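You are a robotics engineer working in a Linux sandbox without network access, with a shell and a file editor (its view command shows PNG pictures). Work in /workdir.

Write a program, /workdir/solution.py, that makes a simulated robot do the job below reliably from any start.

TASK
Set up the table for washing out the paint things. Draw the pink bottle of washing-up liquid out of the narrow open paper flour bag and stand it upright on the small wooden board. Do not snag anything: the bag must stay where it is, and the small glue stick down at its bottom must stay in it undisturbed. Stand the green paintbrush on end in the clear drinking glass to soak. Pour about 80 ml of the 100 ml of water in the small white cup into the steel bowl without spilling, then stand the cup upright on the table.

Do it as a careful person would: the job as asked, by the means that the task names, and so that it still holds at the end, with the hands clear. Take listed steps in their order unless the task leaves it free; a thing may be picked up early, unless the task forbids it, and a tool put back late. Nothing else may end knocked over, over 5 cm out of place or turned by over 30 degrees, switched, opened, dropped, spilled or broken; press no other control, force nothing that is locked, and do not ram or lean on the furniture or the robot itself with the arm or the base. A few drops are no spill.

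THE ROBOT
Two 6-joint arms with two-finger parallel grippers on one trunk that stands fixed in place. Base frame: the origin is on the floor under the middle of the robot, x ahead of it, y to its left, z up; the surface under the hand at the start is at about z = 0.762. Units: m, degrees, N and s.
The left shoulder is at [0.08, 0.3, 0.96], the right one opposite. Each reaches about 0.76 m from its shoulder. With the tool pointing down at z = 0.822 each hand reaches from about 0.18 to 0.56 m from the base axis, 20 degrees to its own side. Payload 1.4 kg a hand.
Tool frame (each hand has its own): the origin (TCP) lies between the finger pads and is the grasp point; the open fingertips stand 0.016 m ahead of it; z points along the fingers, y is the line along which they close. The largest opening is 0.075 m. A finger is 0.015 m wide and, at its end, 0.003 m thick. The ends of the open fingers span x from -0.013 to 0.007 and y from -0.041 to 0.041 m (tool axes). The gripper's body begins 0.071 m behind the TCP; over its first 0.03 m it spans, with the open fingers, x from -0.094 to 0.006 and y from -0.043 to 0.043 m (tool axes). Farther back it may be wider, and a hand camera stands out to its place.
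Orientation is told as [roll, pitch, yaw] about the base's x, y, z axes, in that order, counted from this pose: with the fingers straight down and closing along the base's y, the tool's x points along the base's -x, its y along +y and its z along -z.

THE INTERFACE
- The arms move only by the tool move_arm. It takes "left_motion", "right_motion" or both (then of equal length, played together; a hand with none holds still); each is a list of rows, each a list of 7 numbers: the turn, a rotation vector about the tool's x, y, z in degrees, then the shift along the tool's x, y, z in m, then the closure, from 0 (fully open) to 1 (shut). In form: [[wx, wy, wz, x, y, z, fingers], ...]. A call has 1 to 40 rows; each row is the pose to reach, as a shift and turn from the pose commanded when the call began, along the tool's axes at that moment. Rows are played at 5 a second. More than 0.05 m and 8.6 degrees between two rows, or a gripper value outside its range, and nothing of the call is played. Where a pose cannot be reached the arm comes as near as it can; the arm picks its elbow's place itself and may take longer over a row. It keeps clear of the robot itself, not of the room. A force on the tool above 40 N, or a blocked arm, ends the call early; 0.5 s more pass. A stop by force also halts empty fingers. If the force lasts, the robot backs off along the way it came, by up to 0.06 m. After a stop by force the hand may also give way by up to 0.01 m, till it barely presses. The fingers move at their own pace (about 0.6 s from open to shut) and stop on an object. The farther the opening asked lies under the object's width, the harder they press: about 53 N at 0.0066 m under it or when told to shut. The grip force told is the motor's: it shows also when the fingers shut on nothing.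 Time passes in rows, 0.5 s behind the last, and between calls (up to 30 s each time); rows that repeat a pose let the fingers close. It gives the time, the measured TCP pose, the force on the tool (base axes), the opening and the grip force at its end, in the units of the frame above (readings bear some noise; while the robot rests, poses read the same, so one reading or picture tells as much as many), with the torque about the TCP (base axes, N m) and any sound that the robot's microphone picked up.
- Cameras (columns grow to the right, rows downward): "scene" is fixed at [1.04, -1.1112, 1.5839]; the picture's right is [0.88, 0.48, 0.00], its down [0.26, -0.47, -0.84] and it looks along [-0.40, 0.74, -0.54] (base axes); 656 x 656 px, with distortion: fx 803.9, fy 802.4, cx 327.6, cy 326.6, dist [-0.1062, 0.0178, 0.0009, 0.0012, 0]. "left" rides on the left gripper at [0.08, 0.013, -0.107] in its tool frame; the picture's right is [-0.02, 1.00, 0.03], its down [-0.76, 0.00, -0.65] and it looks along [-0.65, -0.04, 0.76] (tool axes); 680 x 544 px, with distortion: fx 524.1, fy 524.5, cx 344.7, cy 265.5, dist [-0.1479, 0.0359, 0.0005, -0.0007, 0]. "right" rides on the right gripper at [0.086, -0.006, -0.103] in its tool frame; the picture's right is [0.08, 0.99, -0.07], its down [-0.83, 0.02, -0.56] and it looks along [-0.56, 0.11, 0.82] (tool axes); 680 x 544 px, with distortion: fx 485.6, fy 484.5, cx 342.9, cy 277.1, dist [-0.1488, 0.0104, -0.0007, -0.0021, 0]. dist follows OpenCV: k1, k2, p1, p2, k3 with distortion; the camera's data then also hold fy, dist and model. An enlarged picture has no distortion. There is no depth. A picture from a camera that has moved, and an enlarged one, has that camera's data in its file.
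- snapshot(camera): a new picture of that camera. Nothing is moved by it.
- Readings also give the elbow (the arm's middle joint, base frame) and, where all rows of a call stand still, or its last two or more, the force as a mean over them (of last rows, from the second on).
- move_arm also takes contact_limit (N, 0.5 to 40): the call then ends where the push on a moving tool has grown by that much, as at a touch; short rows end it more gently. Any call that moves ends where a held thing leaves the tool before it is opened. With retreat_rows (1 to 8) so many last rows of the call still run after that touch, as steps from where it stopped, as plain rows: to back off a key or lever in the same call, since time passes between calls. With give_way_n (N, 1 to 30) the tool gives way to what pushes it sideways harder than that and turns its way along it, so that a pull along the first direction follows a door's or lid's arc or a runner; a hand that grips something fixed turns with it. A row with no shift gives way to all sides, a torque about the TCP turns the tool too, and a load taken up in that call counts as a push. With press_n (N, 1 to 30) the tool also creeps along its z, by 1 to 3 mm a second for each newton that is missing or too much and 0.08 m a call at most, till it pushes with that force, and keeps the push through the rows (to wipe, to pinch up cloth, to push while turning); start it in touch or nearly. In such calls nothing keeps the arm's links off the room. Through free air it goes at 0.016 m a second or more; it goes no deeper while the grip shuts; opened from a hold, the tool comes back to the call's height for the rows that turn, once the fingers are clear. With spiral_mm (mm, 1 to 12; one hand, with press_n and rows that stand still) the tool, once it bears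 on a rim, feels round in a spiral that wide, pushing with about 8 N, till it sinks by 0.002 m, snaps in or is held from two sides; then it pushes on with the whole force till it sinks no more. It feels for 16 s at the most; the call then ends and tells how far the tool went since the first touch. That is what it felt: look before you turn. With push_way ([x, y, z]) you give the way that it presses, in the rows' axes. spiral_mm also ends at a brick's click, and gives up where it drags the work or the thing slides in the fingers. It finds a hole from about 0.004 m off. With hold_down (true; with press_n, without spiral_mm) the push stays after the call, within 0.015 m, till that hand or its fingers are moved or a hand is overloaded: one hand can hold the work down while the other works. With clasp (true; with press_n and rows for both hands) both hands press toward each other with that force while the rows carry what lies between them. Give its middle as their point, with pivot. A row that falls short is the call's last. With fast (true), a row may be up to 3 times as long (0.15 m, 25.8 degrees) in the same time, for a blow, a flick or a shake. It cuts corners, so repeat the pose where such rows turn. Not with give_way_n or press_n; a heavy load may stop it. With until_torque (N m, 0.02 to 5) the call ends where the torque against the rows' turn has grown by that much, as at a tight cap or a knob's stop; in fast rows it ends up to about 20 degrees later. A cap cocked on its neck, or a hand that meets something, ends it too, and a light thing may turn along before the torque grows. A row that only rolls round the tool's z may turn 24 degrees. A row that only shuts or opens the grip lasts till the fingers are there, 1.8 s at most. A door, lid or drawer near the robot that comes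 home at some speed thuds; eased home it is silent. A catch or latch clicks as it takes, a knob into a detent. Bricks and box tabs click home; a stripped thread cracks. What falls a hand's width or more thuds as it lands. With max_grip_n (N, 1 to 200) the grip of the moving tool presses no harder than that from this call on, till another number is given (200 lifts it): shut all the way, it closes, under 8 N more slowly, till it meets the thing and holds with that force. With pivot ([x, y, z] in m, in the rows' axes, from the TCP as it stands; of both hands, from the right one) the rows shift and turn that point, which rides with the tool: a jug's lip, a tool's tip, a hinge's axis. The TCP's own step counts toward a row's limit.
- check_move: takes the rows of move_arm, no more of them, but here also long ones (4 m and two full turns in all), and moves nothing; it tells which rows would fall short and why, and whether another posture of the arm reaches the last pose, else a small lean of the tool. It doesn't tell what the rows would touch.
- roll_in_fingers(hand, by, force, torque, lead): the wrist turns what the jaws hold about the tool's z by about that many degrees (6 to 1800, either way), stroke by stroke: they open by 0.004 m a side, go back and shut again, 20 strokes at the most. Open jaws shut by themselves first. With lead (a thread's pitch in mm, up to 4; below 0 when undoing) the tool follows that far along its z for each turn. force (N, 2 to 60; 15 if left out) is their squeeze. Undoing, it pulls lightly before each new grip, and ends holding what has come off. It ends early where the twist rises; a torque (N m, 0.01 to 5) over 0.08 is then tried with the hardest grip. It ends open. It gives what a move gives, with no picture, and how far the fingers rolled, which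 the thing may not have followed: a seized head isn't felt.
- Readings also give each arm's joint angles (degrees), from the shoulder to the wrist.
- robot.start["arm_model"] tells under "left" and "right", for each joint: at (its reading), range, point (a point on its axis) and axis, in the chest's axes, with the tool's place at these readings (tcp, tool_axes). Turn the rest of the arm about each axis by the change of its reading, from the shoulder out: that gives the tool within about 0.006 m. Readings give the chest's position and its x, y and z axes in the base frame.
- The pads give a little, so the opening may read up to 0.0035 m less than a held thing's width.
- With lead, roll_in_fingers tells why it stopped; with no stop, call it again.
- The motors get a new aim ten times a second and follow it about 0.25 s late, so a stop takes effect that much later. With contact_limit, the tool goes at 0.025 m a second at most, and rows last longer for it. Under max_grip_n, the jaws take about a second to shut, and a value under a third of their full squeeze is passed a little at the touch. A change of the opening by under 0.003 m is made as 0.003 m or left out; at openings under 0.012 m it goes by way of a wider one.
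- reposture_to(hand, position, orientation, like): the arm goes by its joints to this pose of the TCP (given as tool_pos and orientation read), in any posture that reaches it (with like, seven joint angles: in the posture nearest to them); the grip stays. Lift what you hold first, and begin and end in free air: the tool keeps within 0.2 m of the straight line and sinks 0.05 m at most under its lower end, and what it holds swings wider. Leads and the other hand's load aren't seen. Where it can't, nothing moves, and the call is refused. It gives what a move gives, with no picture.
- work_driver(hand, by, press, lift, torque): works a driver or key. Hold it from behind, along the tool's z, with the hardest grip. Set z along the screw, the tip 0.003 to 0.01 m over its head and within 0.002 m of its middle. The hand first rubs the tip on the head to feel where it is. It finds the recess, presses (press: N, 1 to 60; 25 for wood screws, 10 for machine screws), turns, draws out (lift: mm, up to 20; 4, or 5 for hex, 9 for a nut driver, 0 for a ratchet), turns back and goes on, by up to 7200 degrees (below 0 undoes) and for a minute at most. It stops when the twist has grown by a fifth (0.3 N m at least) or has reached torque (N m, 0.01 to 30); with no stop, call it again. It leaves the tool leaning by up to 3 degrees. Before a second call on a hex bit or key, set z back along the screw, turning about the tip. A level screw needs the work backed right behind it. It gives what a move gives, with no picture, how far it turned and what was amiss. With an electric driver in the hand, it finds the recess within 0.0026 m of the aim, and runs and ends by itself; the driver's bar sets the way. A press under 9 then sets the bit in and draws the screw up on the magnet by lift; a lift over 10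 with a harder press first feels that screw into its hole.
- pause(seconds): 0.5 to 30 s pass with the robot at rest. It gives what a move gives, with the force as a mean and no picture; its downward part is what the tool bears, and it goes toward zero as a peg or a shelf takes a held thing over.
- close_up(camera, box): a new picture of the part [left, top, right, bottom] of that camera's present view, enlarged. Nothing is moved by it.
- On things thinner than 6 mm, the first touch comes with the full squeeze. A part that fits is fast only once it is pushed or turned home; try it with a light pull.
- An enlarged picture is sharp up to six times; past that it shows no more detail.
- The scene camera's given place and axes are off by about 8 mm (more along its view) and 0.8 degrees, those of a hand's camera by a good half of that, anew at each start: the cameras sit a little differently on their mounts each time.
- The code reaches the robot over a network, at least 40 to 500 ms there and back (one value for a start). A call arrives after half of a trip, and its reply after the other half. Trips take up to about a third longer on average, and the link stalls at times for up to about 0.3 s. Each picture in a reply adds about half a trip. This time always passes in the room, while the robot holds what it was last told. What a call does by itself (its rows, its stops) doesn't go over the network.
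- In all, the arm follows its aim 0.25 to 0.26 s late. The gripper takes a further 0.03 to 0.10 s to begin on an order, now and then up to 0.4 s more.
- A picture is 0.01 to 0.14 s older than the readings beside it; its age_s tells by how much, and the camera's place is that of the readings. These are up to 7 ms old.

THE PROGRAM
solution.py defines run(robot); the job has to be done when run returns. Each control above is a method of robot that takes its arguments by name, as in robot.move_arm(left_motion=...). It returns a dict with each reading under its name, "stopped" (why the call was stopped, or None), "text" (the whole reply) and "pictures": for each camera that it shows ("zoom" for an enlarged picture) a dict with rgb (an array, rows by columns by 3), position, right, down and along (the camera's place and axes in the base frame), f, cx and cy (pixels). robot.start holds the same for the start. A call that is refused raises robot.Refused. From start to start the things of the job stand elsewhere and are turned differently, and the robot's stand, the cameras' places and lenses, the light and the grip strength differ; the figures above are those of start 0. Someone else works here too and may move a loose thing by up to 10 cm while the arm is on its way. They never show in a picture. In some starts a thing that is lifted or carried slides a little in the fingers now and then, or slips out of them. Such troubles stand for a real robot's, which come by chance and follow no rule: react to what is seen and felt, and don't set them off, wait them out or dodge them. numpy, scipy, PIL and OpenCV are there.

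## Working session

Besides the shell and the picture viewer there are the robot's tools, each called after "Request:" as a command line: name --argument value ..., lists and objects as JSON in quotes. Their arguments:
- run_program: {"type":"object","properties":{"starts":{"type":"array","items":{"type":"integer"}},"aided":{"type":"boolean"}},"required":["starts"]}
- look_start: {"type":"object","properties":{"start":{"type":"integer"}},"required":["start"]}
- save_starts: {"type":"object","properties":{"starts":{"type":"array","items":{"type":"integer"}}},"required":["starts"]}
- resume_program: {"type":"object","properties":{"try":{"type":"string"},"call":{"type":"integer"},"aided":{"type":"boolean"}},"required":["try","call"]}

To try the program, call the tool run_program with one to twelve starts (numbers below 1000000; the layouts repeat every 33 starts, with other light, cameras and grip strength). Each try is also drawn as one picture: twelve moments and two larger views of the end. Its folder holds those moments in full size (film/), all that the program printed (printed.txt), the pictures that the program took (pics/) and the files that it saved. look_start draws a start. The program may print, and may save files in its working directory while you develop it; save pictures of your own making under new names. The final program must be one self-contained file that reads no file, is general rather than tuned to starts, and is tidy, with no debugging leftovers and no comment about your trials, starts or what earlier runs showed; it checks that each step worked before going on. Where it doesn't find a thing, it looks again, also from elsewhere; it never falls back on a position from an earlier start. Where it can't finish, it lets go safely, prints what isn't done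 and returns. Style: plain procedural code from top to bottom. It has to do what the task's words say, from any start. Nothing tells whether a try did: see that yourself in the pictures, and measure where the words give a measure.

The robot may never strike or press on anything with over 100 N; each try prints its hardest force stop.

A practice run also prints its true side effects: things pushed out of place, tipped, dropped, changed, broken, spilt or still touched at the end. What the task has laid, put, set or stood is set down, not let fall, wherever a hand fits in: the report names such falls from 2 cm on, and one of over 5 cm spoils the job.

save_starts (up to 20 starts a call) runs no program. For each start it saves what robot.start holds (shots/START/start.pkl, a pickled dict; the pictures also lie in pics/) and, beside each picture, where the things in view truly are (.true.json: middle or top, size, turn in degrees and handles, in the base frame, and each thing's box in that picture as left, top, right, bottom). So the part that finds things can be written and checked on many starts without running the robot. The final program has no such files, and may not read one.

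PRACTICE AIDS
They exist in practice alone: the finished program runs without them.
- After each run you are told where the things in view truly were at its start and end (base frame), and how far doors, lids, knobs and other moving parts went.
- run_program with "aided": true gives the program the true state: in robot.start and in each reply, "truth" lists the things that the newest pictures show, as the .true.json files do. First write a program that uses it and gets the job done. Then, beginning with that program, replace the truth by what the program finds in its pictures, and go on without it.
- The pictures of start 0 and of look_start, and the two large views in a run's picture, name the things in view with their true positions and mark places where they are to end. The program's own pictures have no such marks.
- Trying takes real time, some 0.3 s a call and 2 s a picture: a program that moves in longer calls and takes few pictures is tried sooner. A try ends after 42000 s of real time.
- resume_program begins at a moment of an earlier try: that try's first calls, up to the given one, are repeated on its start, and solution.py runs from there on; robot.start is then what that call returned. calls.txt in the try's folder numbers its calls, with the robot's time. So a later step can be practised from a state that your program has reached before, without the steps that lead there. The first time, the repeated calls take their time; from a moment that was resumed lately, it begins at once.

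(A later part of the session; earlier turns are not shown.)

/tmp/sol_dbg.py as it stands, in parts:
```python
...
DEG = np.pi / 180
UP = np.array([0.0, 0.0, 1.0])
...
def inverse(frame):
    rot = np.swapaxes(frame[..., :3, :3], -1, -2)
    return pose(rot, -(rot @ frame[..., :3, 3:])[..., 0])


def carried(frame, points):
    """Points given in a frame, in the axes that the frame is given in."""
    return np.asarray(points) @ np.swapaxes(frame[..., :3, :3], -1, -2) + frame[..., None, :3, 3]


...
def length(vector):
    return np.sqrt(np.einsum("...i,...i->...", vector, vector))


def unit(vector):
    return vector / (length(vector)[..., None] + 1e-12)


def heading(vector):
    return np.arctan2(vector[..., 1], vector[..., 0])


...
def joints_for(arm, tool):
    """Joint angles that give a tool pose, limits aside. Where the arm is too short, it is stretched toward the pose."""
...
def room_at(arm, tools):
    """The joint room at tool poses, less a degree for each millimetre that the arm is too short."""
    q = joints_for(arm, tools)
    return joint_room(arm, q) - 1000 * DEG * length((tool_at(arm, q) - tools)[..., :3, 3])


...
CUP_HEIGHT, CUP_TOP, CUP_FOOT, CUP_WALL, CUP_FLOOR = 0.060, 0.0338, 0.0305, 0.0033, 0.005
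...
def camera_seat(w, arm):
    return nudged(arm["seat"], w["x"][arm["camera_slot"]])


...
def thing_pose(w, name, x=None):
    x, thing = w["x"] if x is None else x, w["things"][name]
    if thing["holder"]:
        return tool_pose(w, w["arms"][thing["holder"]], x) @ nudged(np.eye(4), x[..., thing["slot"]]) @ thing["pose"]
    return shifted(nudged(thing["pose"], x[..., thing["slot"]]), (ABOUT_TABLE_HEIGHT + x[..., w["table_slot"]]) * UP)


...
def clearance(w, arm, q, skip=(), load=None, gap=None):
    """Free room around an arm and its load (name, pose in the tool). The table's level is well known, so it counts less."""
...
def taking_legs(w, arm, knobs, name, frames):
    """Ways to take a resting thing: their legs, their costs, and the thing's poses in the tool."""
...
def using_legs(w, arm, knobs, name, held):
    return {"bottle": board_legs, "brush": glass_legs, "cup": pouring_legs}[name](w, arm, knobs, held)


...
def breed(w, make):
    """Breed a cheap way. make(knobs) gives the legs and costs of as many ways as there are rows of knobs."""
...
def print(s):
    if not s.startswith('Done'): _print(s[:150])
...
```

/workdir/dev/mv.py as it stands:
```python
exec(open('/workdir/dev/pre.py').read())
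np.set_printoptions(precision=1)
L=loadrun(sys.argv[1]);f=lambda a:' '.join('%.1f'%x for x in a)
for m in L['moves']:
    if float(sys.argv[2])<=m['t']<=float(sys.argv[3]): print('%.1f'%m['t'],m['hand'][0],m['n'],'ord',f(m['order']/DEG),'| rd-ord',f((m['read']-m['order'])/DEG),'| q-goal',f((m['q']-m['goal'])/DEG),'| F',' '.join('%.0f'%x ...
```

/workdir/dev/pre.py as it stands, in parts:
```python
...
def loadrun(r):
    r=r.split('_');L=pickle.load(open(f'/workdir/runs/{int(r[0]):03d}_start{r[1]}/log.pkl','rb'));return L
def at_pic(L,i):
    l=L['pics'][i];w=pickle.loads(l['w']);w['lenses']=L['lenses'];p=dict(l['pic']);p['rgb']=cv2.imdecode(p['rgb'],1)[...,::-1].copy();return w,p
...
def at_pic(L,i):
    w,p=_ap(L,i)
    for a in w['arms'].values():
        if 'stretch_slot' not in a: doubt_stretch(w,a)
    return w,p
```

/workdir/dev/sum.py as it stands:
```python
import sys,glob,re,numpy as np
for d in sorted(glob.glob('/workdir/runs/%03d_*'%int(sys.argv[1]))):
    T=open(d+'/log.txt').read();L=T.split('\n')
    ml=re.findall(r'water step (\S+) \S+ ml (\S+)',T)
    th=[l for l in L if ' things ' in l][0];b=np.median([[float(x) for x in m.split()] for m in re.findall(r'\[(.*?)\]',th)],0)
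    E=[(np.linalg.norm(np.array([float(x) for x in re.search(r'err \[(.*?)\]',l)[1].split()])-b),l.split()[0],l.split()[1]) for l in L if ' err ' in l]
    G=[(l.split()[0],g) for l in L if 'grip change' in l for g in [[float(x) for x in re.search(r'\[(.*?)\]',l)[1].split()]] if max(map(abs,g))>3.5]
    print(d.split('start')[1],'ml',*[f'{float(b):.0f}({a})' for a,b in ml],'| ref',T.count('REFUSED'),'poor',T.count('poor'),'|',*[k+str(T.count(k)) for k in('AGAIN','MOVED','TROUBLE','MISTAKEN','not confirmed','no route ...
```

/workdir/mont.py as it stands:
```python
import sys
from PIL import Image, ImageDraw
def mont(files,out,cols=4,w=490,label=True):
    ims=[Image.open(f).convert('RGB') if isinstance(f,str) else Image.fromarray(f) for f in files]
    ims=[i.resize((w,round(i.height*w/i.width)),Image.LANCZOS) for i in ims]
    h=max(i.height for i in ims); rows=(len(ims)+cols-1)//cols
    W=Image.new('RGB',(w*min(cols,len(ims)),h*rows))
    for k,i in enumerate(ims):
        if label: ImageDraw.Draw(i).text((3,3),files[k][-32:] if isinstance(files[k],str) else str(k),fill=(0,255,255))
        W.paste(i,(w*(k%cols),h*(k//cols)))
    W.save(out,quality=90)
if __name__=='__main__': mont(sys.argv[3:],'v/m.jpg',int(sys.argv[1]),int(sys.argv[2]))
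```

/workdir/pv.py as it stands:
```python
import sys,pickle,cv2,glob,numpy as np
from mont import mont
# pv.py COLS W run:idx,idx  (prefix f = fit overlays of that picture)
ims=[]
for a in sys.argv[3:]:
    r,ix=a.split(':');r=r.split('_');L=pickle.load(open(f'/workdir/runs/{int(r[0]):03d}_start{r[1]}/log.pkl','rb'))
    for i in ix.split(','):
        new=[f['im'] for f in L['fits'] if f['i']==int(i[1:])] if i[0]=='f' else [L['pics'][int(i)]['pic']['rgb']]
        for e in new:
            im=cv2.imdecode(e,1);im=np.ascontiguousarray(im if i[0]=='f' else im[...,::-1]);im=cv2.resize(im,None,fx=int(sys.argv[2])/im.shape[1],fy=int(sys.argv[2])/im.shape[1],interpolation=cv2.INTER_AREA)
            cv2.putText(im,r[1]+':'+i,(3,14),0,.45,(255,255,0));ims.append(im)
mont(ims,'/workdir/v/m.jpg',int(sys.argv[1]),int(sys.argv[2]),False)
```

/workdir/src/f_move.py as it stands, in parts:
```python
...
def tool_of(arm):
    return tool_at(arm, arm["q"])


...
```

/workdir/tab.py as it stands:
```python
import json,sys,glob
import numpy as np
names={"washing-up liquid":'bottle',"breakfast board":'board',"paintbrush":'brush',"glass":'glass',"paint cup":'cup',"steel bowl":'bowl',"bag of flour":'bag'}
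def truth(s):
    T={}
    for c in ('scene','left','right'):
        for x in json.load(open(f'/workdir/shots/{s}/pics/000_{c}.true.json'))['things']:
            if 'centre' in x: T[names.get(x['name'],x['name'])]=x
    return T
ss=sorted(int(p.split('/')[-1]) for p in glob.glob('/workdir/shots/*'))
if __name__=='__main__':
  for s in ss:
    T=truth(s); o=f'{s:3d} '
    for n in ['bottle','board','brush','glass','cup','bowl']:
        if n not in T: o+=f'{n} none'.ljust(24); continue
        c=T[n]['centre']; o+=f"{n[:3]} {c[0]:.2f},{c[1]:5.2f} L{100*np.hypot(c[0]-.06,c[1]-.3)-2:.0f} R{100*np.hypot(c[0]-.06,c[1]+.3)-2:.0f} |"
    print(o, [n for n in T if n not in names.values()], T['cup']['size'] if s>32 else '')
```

Request:
run_program --starts '[59,60,61,63,64,65,71,50,95,75,84,165]' --aided true

```text
start 59: the program ran to its end; ended at 618 s after 529 calls; force stops 0; side effects: none; picture: runs/017_start59/film.png
truly, at the start (base frame, m): washing-up liquid middle [0.69, 0.094, 0.87], turned -94.0 degrees; breakfast board middle [0.573, 0.297, 0.761], turned 87.0 degrees; paintbrush middle [0.44, 0.062, 0.761], turned -143.0 degrees; glass top [0.734, -0.071, 0.764], turned -95.0 degrees; paint cup middle [0.376, -0.353, 0.785], turned -136.0 degrees; steel bowl middle [0.677, -0.303, 0.801], turned 165.0 degrees; bag of flour middle [0.689, 0.079, 0.849], turned -94.0 degrees; glass middle [0.734, -0.071, 0.803], turned -95.0 degrees
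truly, at the end (base frame, m): washing-up liquid middle [0.574, 0.299, 0.879], turned -75.0 degrees; breakfast board middle [0.573, 0.297, 0.761], turned 87.0 degrees; paintbrush middle [0.711, -0.091, 0.857], turned 45.0 degrees; glass top [0.734, -0.071, 0.764], turned -95.0 degrees; paint cup middle [0.375, -0.354, 0.785], turned -166.0 degrees; steel bowl middle [0.677, -0.303, 0.801], turned 165.0 degrees; wall table top [1.587, -0.04, 0.755], turned -90.0 degrees
Trouble: the bag was not found.
Trouble: the bag was not found.
Trouble: the bag is no longer where it was.
Trouble: no way was found to take and use the bottle.

start 60: the program ran to its end; ended at 551 s after 363 calls; force stops 0; side effects: none; picture: runs/017_start60/film.png
truly, at the start (base frame, m): washing-up liquid middle [0.551, 0.098, 0.874], turned -89.0 degrees; breakfast board middle [0.406, 0.255, 0.765], turned 77.0 degrees; paintbrush middle [0.439, 0.032, 0.765], turned -61.0 degrees; glass top [0.35, -0.252, 0.768], turned 86.0 degrees; paint cup middle [0.687, 0.027, 0.789], turned 9.0 degrees; steel bowl middle [0.646, -0.312, 0.805], turned -161.0 degrees; glass middle [0.35, -0.252, 0.807], turned 86.0 degrees; bag of flour middle [0.551, 0.083, 0.853], turned -89.0 degrees
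truly, at the end (base frame, m): washing-up liquid middle [0.407, 0.251, 0.883], turned -75.0 degrees; breakfast board middle [0.406, 0.255, 0.765], turned 77.0 degrees; paintbrush middle [0.369, -0.23, 0.858], turned -122.0 degrees; paint cup middle [0.659, -0.019, 0.789], turned 37.0 degrees; steel bowl middle [0.646, -0.312, 0.805], turned -161.0 degrees; wall table top [1.542, -0.013, 0.759], turned -85.0 degrees; glass middle [0.35, -0.252, 0.807], turned 86.0 degrees; bag of flour middle [0.562, 0.089, 0.853], turned -76.0 degrees
Trouble: the fingers missed the cup.

start 61: the program ran to its end; ended at 302 s after 230 calls; force stops 0; side effects: none; picture: runs/017_start61/film.png
truly, at the start (base frame, m): washing-up liquid middle [0.57, 0.023, 0.876], turned -83.0 degrees; breakfast board middle [0.421, 0.257, 0.766], turned 180.0 degrees; paintbrush middle [0.445, -0.248, 0.767], turned -92.0 degrees; glass top [0.709, -0.113, 0.769], turned 39.0 degrees; paint cup middle [0.411, -0.474, 0.79], turned 100.0 degrees; steel bowl middle [0.719, -0.354, 0.806], turned -23.0 degrees; bag of flour middle [0.572, 0.008, 0.854], turned -83.0 degrees; glass middle [0.709, -0.113, 0.808], turned 39.0 degrees
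truly, at the end (base frame, m): washing-up liquid middle [0.421, 0.26, 0.885], turned -28.0 degrees; breakfast board middle [0.421, 0.257, 0.766], turned 180.0 degrees; paintbrush middle [0.739, -0.111, 0.859], turned -176.0 degrees; glass top [0.709, -0.113, 0.769], turned 39.0 degrees; paint cup middle [0.412, -0.473, 0.79], turned 117.0 degrees; steel bowl middle [0.719, -0.354, 0.806], turned -23.0 degrees; wall table top [1.549, 0.178, 0.76], turned -79.0 degrees

start 63: the program ran to its end; ended at 414 s after 305 calls; force stops 0; side effects: none; picture: runs/017_start63/film.png
truly, at the start (base frame, m): washing-up liquid middle [0.549, 0.277, 0.874], turned -86.0 degrees; breakfast board middle [0.407, 0.418, 0.764], turned 167.0 degrees; paintbrush middle [0.352, 0.078, 0.765], turned 160.0 degrees; glass top [0.682, 0.139, 0.767], turned -68.0 degrees; paint cup middle [0.419, -0.179, 0.788], turned 81.0 degrees; steel bowl middle [0.625, -0.119, 0.804], turned 90.0 degrees; bag of flour middle [0.55, 0.262, 0.852], turned -86.0 degrees; glass middle [0.682, 0.139, 0.806], turned -68.0 degrees
truly, at the end (base frame, m): washing-up liquid middle [0.411, 0.417, 0.883], turned -63.0 degrees; breakfast board middle [0.407, 0.418, 0.764], turned 167.0 degrees; paintbrush middle [0.711, 0.141, 0.857], turned -173.0 degrees; glass top [0.682, 0.139, 0.767], turned -68.0 degrees; paint cup middle [0.425, -0.177, 0.788], turned 85.0 degrees; steel bowl middle [0.625, -0.119, 0.804], turned 90.0 degrees; wall table top [1.55, 0.164, 0.758], turned -82.0 degrees; bag of flour middle [0.55, 0.262, 0.852], turned -86.0 degrees
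Trouble: the left arm was stopped (stopped in row 4 (left hand): the held thing left the tool; the commanded pose is now the measured one).

start 64: the program ran to its end; ended at 360 s after 242 calls; force stops 0; side effects: none; picture: runs/017_start64/film.png
truly, at the start (base frame, m): washing-up liquid middle [0.608, 0.222, 0.885], turned -93.0 degrees; breakfast board middle [0.689, 0.386, 0.776], turned 113.0 degrees; paintbrush middle [0.48, 0.236, 0.776], turned 125.0 degrees; glass top [0.505, -0.225, 0.779], turned 81.0 degrees; paint cup middle [0.693, 0.066, 0.8], turned 165.0 degrees; steel bowl middle [0.732, -0.188, 0.816], turned -8.0 degrees; glass middle [0.505, -0.225, 0.818], turned 81.0 degrees; bag of flour middle [0.607, 0.207, 0.864], turned -93.0 degrees
truly, at the end (base frame, m): washing-up liquid middle [0.692, 0.389, 0.894], turned -76.0 degrees; breakfast board middle [0.689, 0.386, 0.776], turned 113.0 degrees; paintbrush middle [0.519, -0.251, 0.869], turned 121.0 degrees; glass top [0.505, -0.225, 0.779], turned 81.0 degrees; paint cup middle [0.686, 0.06, 0.8], turned 161.0 degrees; steel bowl middle [0.732, -0.188, 0.816], turned -8.0 degrees; wall table top [1.587, 0.001, 0.77], turned -89.0 degrees; glass middle [0.505, -0.225, 0.818], turned 81.0 degrees; bag of flour middle [0.607, 0.207, 0.864], turned -93.0 degrees

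start 65: the program ran to its end; ended at 330 s after 229 calls; force stops 0; side effects: none; picture: runs/017_start65/film.png
truly, at the start (base frame, m): washing-up liquid middle [0.586, 0.007, 0.88], turned -90.0 degrees; breakfast board middle [0.681, 0.267, 0.77], turned 60.0 degrees; paintbrush middle [0.356, -0.158, 0.771], turned 124.0 degrees; glass top [0.723, -0.065, 0.773], turned 121.0 degrees; paint cup middle [0.35, -0.525, 0.794], turned -109.0 degrees; steel bowl middle [0.697, -0.431, 0.81], turned 157.0 degrees; bag of flour middle [0.586, -0.008, 0.858], turned -90.0 degrees; glass middle [0.723, -0.065, 0.812], turned 121.0 degrees
truly, at the end (base frame, m): washing-up liquid middle [0.683, 0.267, 0.889], turned -63.0 degrees; breakfast board middle [0.681, 0.267, 0.77], turned 60.0 degrees; paintbrush middle [0.744, -0.045, 0.864], turned -138.0 degrees; glass top [0.723, -0.065, 0.773], turned 121.0 degrees; paint cup middle [0.354, -0.527, 0.794], turned -155.0 degrees; steel bowl middle [0.697, -0.431, 0.81], turned 157.0 degrees; wall table top [1.576, 0.006, 0.764], turned -86.0 degrees

start 71: the program ran to its end; ended at 434 s after 258 calls; force stops 0; side effects: none; picture: runs/017_start71/film.png
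truly, at the start (base frame, m): washing-up liquid middle [0.695, 0.078, 0.873], turned -95.0 degrees; breakfast board middle [0.77, 0.28, 0.764], turned -96.0 degrees; paintbrush middle [0.535, -0.094, 0.764], turned 113.0 degrees; glass top [0.503, -0.233, 0.767], turned -102.0 degrees; paint cup middle [0.815, -0.176, 0.788], turned -142.0 degrees; steel bowl middle [0.685, -0.394, 0.804], turned -8.0 degrees; wall table top [1.476, -0.064, 0.758], turned -91.0 degrees; glass middle [0.503, -0.233, 0.806], turned -102.0 degrees; bag of flour middle [0.693, 0.063, 0.852], turned -95.0 degrees
truly, at the end (base frame, m): washing-up liquid middle [0.771, 0.278, 0.882], turned -77.0 degrees; breakfast board middle [0.77, 0.28, 0.764], turned -96.0 degrees; paintbrush middle [0.515, -0.26, 0.857], turned 114.0 degrees; paint cup middle [0.735, -0.179, 0.788], turned -125.0 degrees; steel bowl middle [0.685, -0.394, 0.804], turned -8.0 degrees; wall table top [1.476, -0.064, 0.758], turned -91.0 degrees; glass middle [0.503, -0.233, 0.806], turned -102.0 degrees

start 50: the program ran to its end; ended at 423 s after 287 calls; force stops 0; side effects: none; picture: runs/017_start50/film.png
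truly, at the start (base frame, m): washing-up liquid middle [0.647, 0.099, 0.869], turned -93.0 degrees; breakfast board middle [0.656, 0.336, 0.759], turned -165.0 degrees; paintbrush middle [0.438, -0.076, 0.76], turned -127.0 degrees; glass top [0.475, -0.41, 0.762], turned -17.0 degrees; paint cup middle [0.763, -0.006, 0.783], turned 94.0 degrees; steel bowl middle [0.754, -0.243, 0.799], turned -17.0 degrees; glass middle [0.475, -0.41, 0.801], turned -17.0 degrees; bag of flour middle [0.646, 0.084, 0.847], turned -93.0 degrees
truly, at the end (base frame, m): washing-up liquid middle [0.661, 0.338, 0.878], turned -71.0 degrees; breakfast board middle [0.656, 0.336, 0.759], turned -165.0 degrees; paintbrush middle [0.494, -0.389, 0.853], turned -133.0 degrees; glass top [0.475, -0.41, 0.762], turned -17.0 degrees; paint cup middle [0.723, -0.039, 0.783], turned 132.0 degrees; steel bowl middle [0.754, -0.243, 0.799], turned -17.0 degrees; wall table top [1.564, -0.02, 0.753], turned -89.0 degrees; glass middle [0.475, -0.41, 0.801], turned -17.0 degrees

start 95: the program ran to its end; ended at 1171 s after 770 calls; force stops 0; side effects: paint cup tipped; spilled 100 ml or g; something was spilt; picture: runs/017_start95/film.png
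truly, at the start (base frame, m): washing-up liquid middle [0.635, 0.021, 0.884], turned -85.0 degrees; breakfast board middle [0.63, 0.195, 0.774], turned -84.0 degrees; paintbrush middle [0.452, -0.129, 0.775], turned 28.0 degrees; paint cup middle [0.567, -0.435, 0.799], turned 19.0 degrees; steel bowl middle [0.831, -0.317, 0.815], turned 50.0 degrees; bag of flour middle [0.637, 0.006, 0.862], turned -85.0 degrees; glass middle [0.747, -0.056, 0.817], turned -61.0 degrees
truly, at the end (base frame, m): washing-up liquid middle [0.629, 0.194, 0.893], turned -69.0 degrees; breakfast board middle [0.63, 0.195, 0.774], turned -84.0 degrees; paintbrush middle [0.763, -0.082, 0.87], turned 122.0 degrees; glass top [0.747, -0.056, 0.777], turned -61.0 degrees; paint cup middle [-0.796, -0.551, 0.04], turned -18.0 degrees; steel bowl middle [0.831, -0.317, 0.815], turned 50.0 degrees; wall table top [1.636, -0.057, 0.768], turned -81.0 degrees
Trouble: the cup could not be taken in a grip that will do.
Trouble: the cup is no longer where it was.
Trouble: the cup was not found.
Trouble: the cup was not found.
Trouble: the cup was not found.
Trouble: the cup was not found.
Trouble: the cup was not found.
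NOT done: pouring the water into the bowl.

start 75: the program ran to its end; ended at 420 s after 260 calls; force stops 0; side effects: none; picture: runs/017_start75/film.png
truly, at the start (base frame, m): washing-up liquid middle [0.618, 0.275, 0.872], turned -87.0 degrees; breakfast board middle [0.615, 0.408, 0.763], turned -80.0 degrees; paintbrush middle [0.491, 0.113, 0.763], turned 29.0 degrees; glass top [0.396, -0.262, 0.766], turned 29.0 degrees; paint cup middle [0.654, 0.15, 0.787], turned -105.0 degrees; steel bowl middle [0.746, -0.103, 0.803], turned 37.0 degrees; glass middle [0.396, -0.262, 0.805], turned 29.0 degrees; bag of flour middle [0.619, 0.26, 0.851], turned -87.0 degrees
truly, at the end (base frame, m): washing-up liquid middle [0.616, 0.41, 0.881], turned -73.0 degrees; breakfast board middle [0.615, 0.408, 0.763], turned -80.0 degrees; paintbrush middle [0.402, -0.235, 0.856], turned -101.0 degrees; glass top [0.396, -0.262, 0.766], turned 29.0 degrees; paint cup middle [0.644, 0.14, 0.787], turned -95.0 degrees; steel bowl middle [0.746, -0.103, 0.803], turned 37.0 degrees; wall table top [1.616, 0.106, 0.757], turned -84.0 degrees; glass middle [0.396, -0.262, 0.805], turned 29.0 degrees; bag of flour middle [0.619, 0.26, 0.851], turned -87.0 degrees

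start 84: the program ran to its end; ended at 974 s after 1151 calls; force stops 0; side effects: dish soap tipped; dish soap was dropped, not set down; picture: runs/017_start84/film.png
truly, at the start (base frame, m): washing-up liquid middle [0.766, 0.041, 0.884], turned -139.0 degrees; breakfast board middle [0.785, 0.269, 0.775], turned -77.0 degrees; paintbrush middle [0.6, 0.13, 0.775], turned -68.0 degrees; glass top [0.394, -0.062, 0.778], turned 107.0 degrees; paint cup middle [0.702, -0.176, 0.799], turned -18.0 degrees; steel bowl middle [0.477, -0.267, 0.815], turned 18.0 degrees; glass middle [0.394, -0.062, 0.817], turned 107.0 degrees; bag of flour middle [0.754, 0.031, 0.863], turned -139.0 degrees
truly, at the end (base frame, m): washing-up liquid middle [0.983, 0.149, 0.794], turned 77.0 degrees; breakfast board middle [0.784, 0.268, 0.775], turned -77.0 degrees; paintbrush middle [0.384, -0.09, 0.868], turned 72.0 degrees; glass top [0.394, -0.062, 0.778], turned 107.0 degrees; paint cup middle [0.704, -0.175, 0.799], turned -8.0 degrees; steel bowl middle [0.477, -0.267, 0.815], turned 18.0 degrees; wall table top [1.324, -0.787, 0.769], turned -135.0 degrees; glass middle [0.394, -0.062, 0.817], turned 107.0 degrees
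Trouble: the left arm was stopped (stopped in row 19 (left hand): the held thing left the tool; the commanded pose is now the measured one).
Trouble: the bottle was not found.
Trouble: the bottle was not found.
Trouble: the bottle was not found.
Trouble: the bottle was not found.
Trouble: the bottle was not found.
Trouble: the bottle was not found.
NOT done: standing the bottle on the board.

start 165: the program ran to its end; ended at 421 s after 252 calls; force stops 0; side effects: none; picture: runs/017_start165/film.png
truly, at the start (base frame, m): washing-up liquid middle [0.626, 0.025, 0.878], turned -85.0 degrees; breakfast board middle [0.724, 0.238, 0.768], turned -26.0 degrees; paintbrush middle [0.442, -0.113, 0.769], turned -154.0 degrees; glass top [0.419, -0.296, 0.771], turned 50.0 degrees; paint cup middle [0.652, -0.131, 0.792], turned -92.0 degrees; steel bowl middle [0.794, -0.268, 0.808], turned -100.0 degrees; glass middle [0.419, -0.296, 0.81], turned 50.0 degrees; bag of flour middle [0.628, 0.01, 0.856], turned -85.0 degrees
truly, at the end (base frame, m): washing-up liquid middle [0.73, 0.239, 0.887], turned -66.0 degrees; breakfast board middle [0.724, 0.238, 0.768], turned -26.0 degrees; paintbrush middle [0.434, -0.321, 0.862], turned 114.0 degrees; paint cup middle [0.652, -0.131, 0.792], turned -84.0 degrees; steel bowl middle [0.794, -0.268, 0.808], turned -100.0 degrees; wall table top [1.603, 0.216, 0.762], turned -81.0 degrees; glass middle [0.419, -0.296, 0.81], turned 50.0 degrees
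```

```bash
cd /workdir; python3 dev/sum.py 17; ./lg 17_84 0 140 | cut -c1-150
```

```text
165 ml 99(0.22) 18(0.15) | ref 0 poor 3 | AGAIN1 | err 217:grip:7 209:grip:7 | slides
50 ml 99(0.21) 18(0.22) | ref 0 poor 5 | slide1 | err 288:slid:14 352:grip:10 | slides 352:-7,3,-5 362:7,-3,4
59 ml 99(0.15) 21(0.13) | ref 0 poor 136 | TROUBLE4 MISTAKEN4 not confirmed2 | err 391:grip:7 400:down:6 | slides 453:-1,4,0
60 ml 99(0.23) 99(0.22) 34(0.01) | ref 8 poor 9 | AGAIN1 MOVED1 TROUBLE1 not confirmed6 slide1 | err 509:poured:18 503:grip:17 | slides 110:-3,8,0 483:-12,8,-2 491:11,-8,1
61 ml 99(0.17) 19(0.17) | ref 2 poor 8 | not confirmed1 | err 254:grip:7 82:grip:7 | slides
63 ml 99(0.19) 19(0.17) | ref 2 poor 8 | AGAIN1 TROUBLE1 | err 311:lifted:24 311:grip:14 | slides 162:6,4,0 236:-4,-0,1 311:9,8,3 322:13,-1,1
64 ml 100(0.24) 20(0.25) | ref 1 poor 6 | not confirmed1 | err 282:grip:6 161:lifted:5 | slides 161:2,4,-2 292:-4,-2,1
65 ml 99(0.20) 17(0.22) | ref 0 poor 8 | | err 153:lifted:4 176:leaning:4 | slides 162:-4,-1,-0
71 ml 99(0.18) 35(0.01) | ref 0 poor 7 | not confirmed2 slide1 | err 281:slid:16 385:poured:7 | slides
75 ml 99(0.25) 19(0.27) | ref 0 poor 12 | not confirmed1 | err 210:leaning:5 196:grip:5 | slides
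84 ml 99(0.23) 27(0.04) | ref 0 poor 533 | TROUBLE7 | err 93:draw:8 98:grip:5 | slides
95 ml 99(0.19) | ref 1 poor 242 | TROUBLE7 not confirmed1 relay2 slide3 | err 530:slid:8 598:slid:6 | slides 103:-3,4,-1
 32 things bag [-2 -6 -1] bowl [-5 -3 -1] board [ 0 -5 -1] bottle [-2 -5 0] cup [-3 -5 -1] brush [ 0 -4 0] glass [-2 -1 -1]
 32 == bottle_onto_board
 39 plan bottle left 6.51 direct [ 20.1 67.7 46.9 -23.1 88.3 0.3]
 66 at grip off [-0.1 0.5 0.3 0.1 0.2 -0. ] gap 74.9 #28 err [-3.2 -4.6 0.9] tilt 0 0 bag [0.754, 0.031, 0.863] 0
 75 extra weight 0.77
 81 draw off [ 0.4 1.9 8.9 -0.5 -1.1 0.2] gap 30.1 #29 err [-3.4 -4.3 0. ] tilt 2 1 bag [0.754, 0.031, 0.863] 0
 85 draw off [-1.2 -1.5 6.4 0. -0.8 -0.1] gap 29.7 #31 err [-4.6 -4.4 1.6] tilt 1 1 bag [0.754, 0.031, 0.863] 0
 89 draw off [ 0. 2.4 -13.3 0.8 1.6 0.5] gap 29.7 #33 err [-3.5 -5.5 2.3] tilt 5 5 bag [0.754, 0.031, 0.863] 0
 93 draw off [ 2.8 5.4 -14.7 1.1 2. 0.6] gap 29.7 #35 err [ 3.4 -10. 2.1] tilt 6 12 bag [0.755, 0.031, 0.863] 0
 96 draw off [-5.3 -4.1 10.2 -1.1 -1.7 -0.8] gap 29.7 #37 err [ 0.3 -8.3 -4.3] tilt 12 16 bag [0.755, 0.031, 0.863] 0
 98 grip change [-1.4 0.8 -0.1] off [-0.8 -2.8 -2.8 -0.2 0. -0.4] gap 29.7 #41 err [-7.2 -5.4 -1.5] tilt 10 8 bag [0.755, 0.031, 0.863] 0
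105 !! ['heard: thud', 'stopped in row 19 (left hand): the held thing left the tool; the commanded pose is now the measured one']
105 TROUBLE bottle_onto_board the left arm was stopped (stopped in row 19 (left hand): the held thing left the tool; the commanded pose is now the mea
```

```bash
cd /workdir && ./lg 17_95 280 900 | grep -v -E "at grip|extra" | sed 's/off \[[^]]*\]//' | cut -c1-130 | head -48
```

```text
280 leaning  gap 11.1 #82 err [0. 5.9 0.5] tilt 86 91
302 == pour_water
306 level picture 89
306 water step 0.19 43.75 ml 99.15
312 plan cup right 2.60 slide [-16.6 38.6 99.3 -2.5 93.5 3.1]
356 at wall  gap 75.0 #98 err [ 3.9 6. -0.7] tilt 0 0
373 slid  gap 6.3 #99 err [ 4.6 6.9 -0.7] tilt 1 0
386 plan cup right 31.25 relay [-16.5 31.5 112.3 4.3 80.2 -15.3]
442 lifted  gap 61.8 #109 err [5.7 3.9 0.6] tilt 0 0
442 grip change [ 0.5 0.1 -0. ]  gap 61.8 #112 err [5.1 5. 0.3] tilt 0 0
457 down  gap 61.8 #113 err [4.9 3.9 0.5] tilt 1 0
470 plan cup right 2.61 slide [ -6.9 27.2 119.4 -12.2 93.3 3. ]
514 at wall  gap 74.7 #122 err [4.5 4.6 0.2] tilt 0 0
530 slid  gap 2.4 #123 err [-3.3 8.7 -0.9] tilt 2 0
543 plan cup right 2.74 slide [ 7.9 20.2 126.5 -2.4 118.2 32.7]
582 at wall  gap 74.7 #132 err [4.1 4.8 0.3] tilt 0 0
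598 slid  gap 7.2 #133 err [-0.2 4.8 3.4] tilt 6 0
604 !! ['heard: thud, thud']
605 TROUBLE pour_water the cup could not be taken in a grip that will do
608 == pour_water
616 not confirmed: cup {'scene': 'gone', 'right': 'gone', 'left': 'gone'}
616 TROUBLE pour_water the cup is no longer where it was
734 things bag [8 1 1] bowl [2 6 0] board [1 3 1] bottle [0 3 1] brush [1 4 2] glass [1 5 0]
734 == pour_water
734 TROUBLE pour_water the cup was not found
834 things bag [8 0 1] bowl [ 2 7 -1] board [1 3 1] bottle [0 3 0] brush [1 4 2] glass [1 4 0]
834 == pour_water
834 TROUBLE pour_water the cup was not found
```

```bash
cd /workdir && python3 dev/mv.py 17_84 66 106; python3 pv.py 4 330 17_84:27,38,39,41; ./lg 17_84 96 99 all | cut -c1-100; cat > /tmp/g.py <<'E'
exec(open('/workdir/dev/pre.py').read())
L=loadrun('17_84');print([(round(m['t']),round(m['gap']*1000,1)) for m in L['moves'] if 66<m['t']<106])
for i in (28,29,31,33,35,37,41):
    w,p=at_pic(L,i);a=w['arms']['left'];T=L['pics'][i]['truth']['bottle'];print(i,1000*carried(inverse(tool_of(a)),[np.array(T['centre'])+[-.003,-.0045,.0005]])[0],T['centre'],T['tilt'])
E
python3 /tmp/g.py
```

```text
66.4 l 2 ord 20.1 67.6 45.8 -22.9 90.7 0.4 | rd-ord 0.2 -1.2 1.1 -0.4 -0.2 -0.2 | q-goal -0.0 -0.1 -0.1 0.4 -0.1 -0.0 | F -9 3 0 w0.0
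69.5 l 2 ord 20.1 67.6 45.8 -22.9 90.7 0.4 | rd-ord 0.2 -0.8 0.5 -0.3 -0.2 0.0 | q-goal -0.0 0.3 -0.7 0.5 -0.1 0.2 | F -7 2 0 w0.0
70.5 l 2 ord 20.1 67.6 45.8 -22.9 90.7 0.4 | rd-ord 0.2 -0.8 0.5 -0.3 -0.2 0.0 | q-goal -0.0 0.3 -0.7 0.5 -0.1 0.2 | F -7 3 0 w0.0
73.3 l 11 ord 20.1 62.1 43.7 -28.9 90.8 0.4 | rd-ord 0.2 4.3 1.9 7.1 -0.3 -0.1 | q-goal -0.0 0.2 -1.0 1.8 -0.1 0.1 | F -12 5 -7 w4.6
74.8 l 4 ord 20.1 61.4 42.3 -26.9 90.7 0.4 | rd-ord 0.1 4.2 2.6 6.7 -0.2 -0.1 | q-goal -0.1 0.2 -0.4 1.3 -0.1 0.1 | F 1 -0 -8 w4.6
76.1 l 3 ord 20.1 60.9 42.0 -28.0 90.8 0.4 | rd-ord 0.1 4.2 2.3 7.7 -0.2 -0.1 | q-goal -0.1 -0.3 -1.0 1.3 0.0 0.1 | F -9 5 -7 w5.4
77.3 l 3 ord 20.6 64.0 44.1 -29.8 90.8 0.4 | rd-ord -0.1 2.3 0.3 8.0 -0.2 -0.1 | q-goal -0.1 0.9 -0.9 -0.2 0.0 0.1 | F -16 7 -4 w5.4
78.4 l 2 ord 20.6 61.2 44.9 -29.3 90.8 0.4 | rd-ord -0.1 4.5 1.2 7.5 -0.2 0.0 | q-goal -0.1 0.3 0.8 -0.2 0.0 0.2 | F 11 -4 -6 w5.4
79.4 l 2 ord 20.6 60.9 42.9 -29.1 90.8 0.1 | rd-ord -0.1 4.3 2.5 7.3 -0.2 0.1 | q-goal -0.1 -0.2 0.1 -0.2 0.0 -0.0 | F -3 2 -10 w5.4
81.0 l 5 ord 20.6 60.0 39.2 -24.5 90.7 0.1 | rd-ord -0.2 3.9 2.6 6.7 -0.1 0.2 | q-goal -0.1 -0.6 0.2 -0.8 0.1 0.1 | F 0 0 -8 w5.4
82.3 l 2 ord 20.8 62.2 39.0 -23.7 90.7 0.1 | rd-ord -0.3 1.8 2.5 6.5 -0.1 0.0 | q-goal -0.0 -0.5 -0.1 -0.2 0.1 -0.1 | F 3 -1 -4 w5.4
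85.0 l 9 ord 20.8 63.5 27.4 -13.5 90.8 0.1 | rd-ord -0.1 1.8 2.9 6.2 -0.2 -0.1 | q-goal 0.2 -0.5 0.3 -0.5 0.0 -0.3 | F -5 3 -6 w5.4
86.2 l 2 ord 20.2 64.1 27.1 -12.9 90.8 0.3 | rd-ord 0.2 1.2 3.9 5.7 -0.2 -0.2 | q-goal 0.1 -0.5 1.0 -0.4 0.0 -0.2 | F 3 -0 -4 w5.4
88.8 l 8 ord 21.1 57.3 35.4 -24.5 91.4 0.4 | rd-ord -0.1 3.5 3.3 8.7 0.1 -0.2 | q-goal -0.1 -0.4 2.0 0.1 0.4 -0.3 | F 13 -4 -4 w5.4
90.0 l 2 ord 21.1 59.3 33.7 -24.6 91.1 0.7 | rd-ord -0.1 1.7 4.3 8.8 0.4 -0.5 | q-goal -0.1 -0.2 1.3 0.1 0.4 -0.3 | F -7 3 -7 w5.4
92.6 l 8 ord 21.7 56.1 34.5 -30.9 91.6 0.6 | rd-ord -0.5 3.4 4.3 9.7 0.2 -0.6 | q-goal -0.4 -0.1 1.3 1.0 0.1 -0.4 | F 3 -0 -6 w5.4
93.8 l 2 ord 22.1 57.8 33.5 -32.0 91.6 1.0 | rd-ord -0.5 1.8 4.8 8.9 0.5 -1.0 | q-goal -0.0 0.0 0.8 -0.9 0.4 -0.4 | F -0 1 -5 w5.4
96.4 l 8 ord 22.6 59.0 28.3 -35.0 92.0 0.9 | rd-ord -0.1 1.0 5.2 7.3 -0.0 -0.1 | q-goal 0.4 -0.9 1.2 -2.3 -0.2 0.6 | F -8 4 -7 w5.4
97.8 l 2 ord 21.8 59.9 28.3 -32.0 92.2 0.4 | rd-ord 0.3 0.9 4.8 5.8 -0.1 0.1 | q-goal 0.2 -0.1 0.8 -0.8 -0.1 0.3 | F -14 6 -9 w5.4
105.2 l 26 ord 2.4 53.9 64.2 -55.8 90.0 0.3 | rd-ord 3.9 -0.2 -11.0 14.7 2.8 -0.7 | q-goal 3.7 -4.0 -12.6 6.7 2.7 -0.5 | F 1 -1 -0 w5.4
 96 draw off [-5.3 -4.1 10.2 -1.1 -1.7 -0.8] gap 29.7 #37 err [ 0.3 -8.3 -4.3] tilt 12 16 bag [0.755
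 98 . 38 scene bottle 0.77 misfit 1 
 98 . 39 left bottle poor 0.29
 98 . 40 scene bottle 0.79 misfit 1 
 98 grip change [-1.4 0.8 -0.1] off [-0.8 -2.8 -2.8 -0.2 0. -0.4] gap 29.7 #41 err [-7.2 -5.4 -1.5] 
 98 . 42 scene bowl 0.87 misfit 1 
 98 . 42 scene board 0.84 misfit 2 
 98 . 42 scene cup 0.88 misfit 1 
 98 . 42 scene bottle 0.75 misfit 2 
 98 . 42 scene brush 0.81 misfit 1 
 98 . 43 scene bag 0.59 misfit 1 
[(66, 74.9), (70, 30.1), (70, 30.1), (73, 30.1), (75, 30.1), (76, 30.1), (77, 30.1), (78, 30.1), (79, 30.1), (81, 30.1), (82, 30.1), (85, 29.7), (86, 29.7), (89, 29.7), (90, 29.7), (93, 29.7), (94, 29.7), (96, 29.7), (98, 29.7), (105, 0.0)]
28 [91.13 -0.27  1.74] [0.766, 0.041, 0.884] 0
29 [89.86 -0.01  0.96] [0.768, 0.042, 0.933] 2
31 [91.43  0.97  1.68] [0.767, 0.04, 0.968] 1
33 [92.37  1.44  0.37] [0.768, 0.038, 0.987] 5
35 [90.84  1.96 -8.05] [0.767, 0.037, 1.026] 6
37 [ 84.84   2.59 -13.77] [0.762, 0.019, 1.097] 12
41 [ 85.84   2.13 -16.03] [0.763, 0.022, 1.084] 10
```

View /workdir/v/m.jpg

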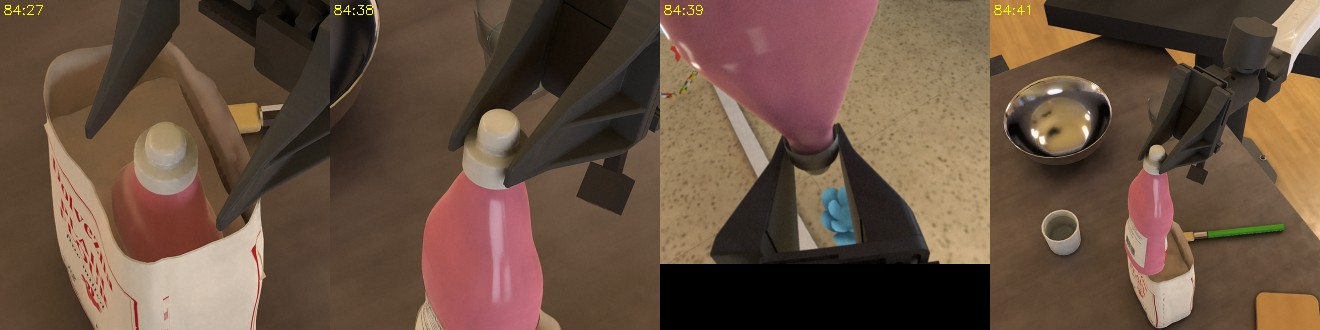

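```bash
cd /workdir && grep -E " 6[5-9]\." runs/017_start84/calls.txt; cp solution.py /tmp/sol_dbg.py; cat > /tmp/g.py <<'E'
exec(open('/workdir/dev/pre.py').read())
np.set_printoptions(precision=1)
L=loadrun('17_95');i=[k for k,l in enumerate(L['pics']) if l['t']>311][0];w,p=at_pic(L,i);a=w['arms']['right']
print(a['base'][:3,3]*1000,thing_pose(w,'bowl')[:3,3]*1000,a['offsets']/DEG,camera_seat(w,a)[:3,3]*1000)
here=thing_pose(w,'cup')
def direct(k):
    legs,c,h=taking_legs(w,a,k,'cup',here);m,mc=using_legs(w,a,k,'cup',h);return legs+m,c+mc
for _ in range(4):
    P=breed(w,direct);T=P['tools'];h=inverse(T[0][1])@here;g=inverse(h);c=T[-1]@h;d=-c[-1][2,:3]*[1,1,0]
    lip=carried(c,[unit(d)*CUP_TOP+UP*.06])[:,0]-thing_pose(w,'bowl')[:3,3]
    print('%.1f'%P['cost'],'pitch %.0f'%(np.arcsin(-g[2,2])/DEG),'short %.0f z %.0f'%(1000*length(g[:2,3]),1000*g[2,3]),'psi %.0f'%(((heading(d)-heading(g[:3,2]))/DEG+180)%360-180),lip[1]*1000,lip[-1,2].round(3),'room',np.concatenate([room_at(a,t) for t in T])/DEG,'clr',1000*np.concatenate([clearance(w,a,joints_for(a,l['tools'][0]),l['near'],l['load'] and ('cup',h),l['gap']) for l in w['legs']]))
E
python3 /tmp/g.py; python3 pv.py 4 330 17_95:99,123,132,133
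```

```text
50 65.1 s move_arm
51 65.2 s close_up
52 66.4 s move_arm
53 66.6 s close_up
54 69.5 s move_arm
[  47.5 -297.6  962.8] [ 833.1 -309.2  768.4] [ 0.4  0.2 -0.1 -4.5  1.   2.3] [  92.6  -10.9 -112.8]
111.3 pitch 32 short 11 z 37 psi 78 [-69.7  40.2 188.8] 0.166 room [ 18.8  31.5  31.5 -14.9 -12.1 -16.7 -18.8 -18.3 -15.2] clr [69.2 13.9 53.  48.5 39.6 37.6 38.7 44.7 54.9]
116.7 pitch 28 short 10 z 34 psi 77 [-75.2 -16.4 161.4] 0.145 room [49.5 54.6 54.6 14.7 16.7 13.9 12.7 13.4 15.4] clr [ 47.1 -52.2  37.5  24.1  14.2  17.2  18.3  26.   35.6]
87.6 pitch 29 short 10 z 49 psi -72 [-72.6 -33.6 161.3] 0.105 room [42.4 51.6 59.1 22.7 24.8 -4.3 -4.5 -3.8 -3. ] clr [66.7 15.7 53.  37.2 27.2 16.5 10.2  7.4  6.6]
79.8 pitch 26 short 11 z 55 psi 69 [-74.4 -15.9  98.2] 0.104 room [44.6 51.5 59.  57.  58.6 12.3 12.4 13.  14.1] clr [62.  14.1 53.  29.9 26.7 -2.2 -2.2 -3.5 -1.6]
```

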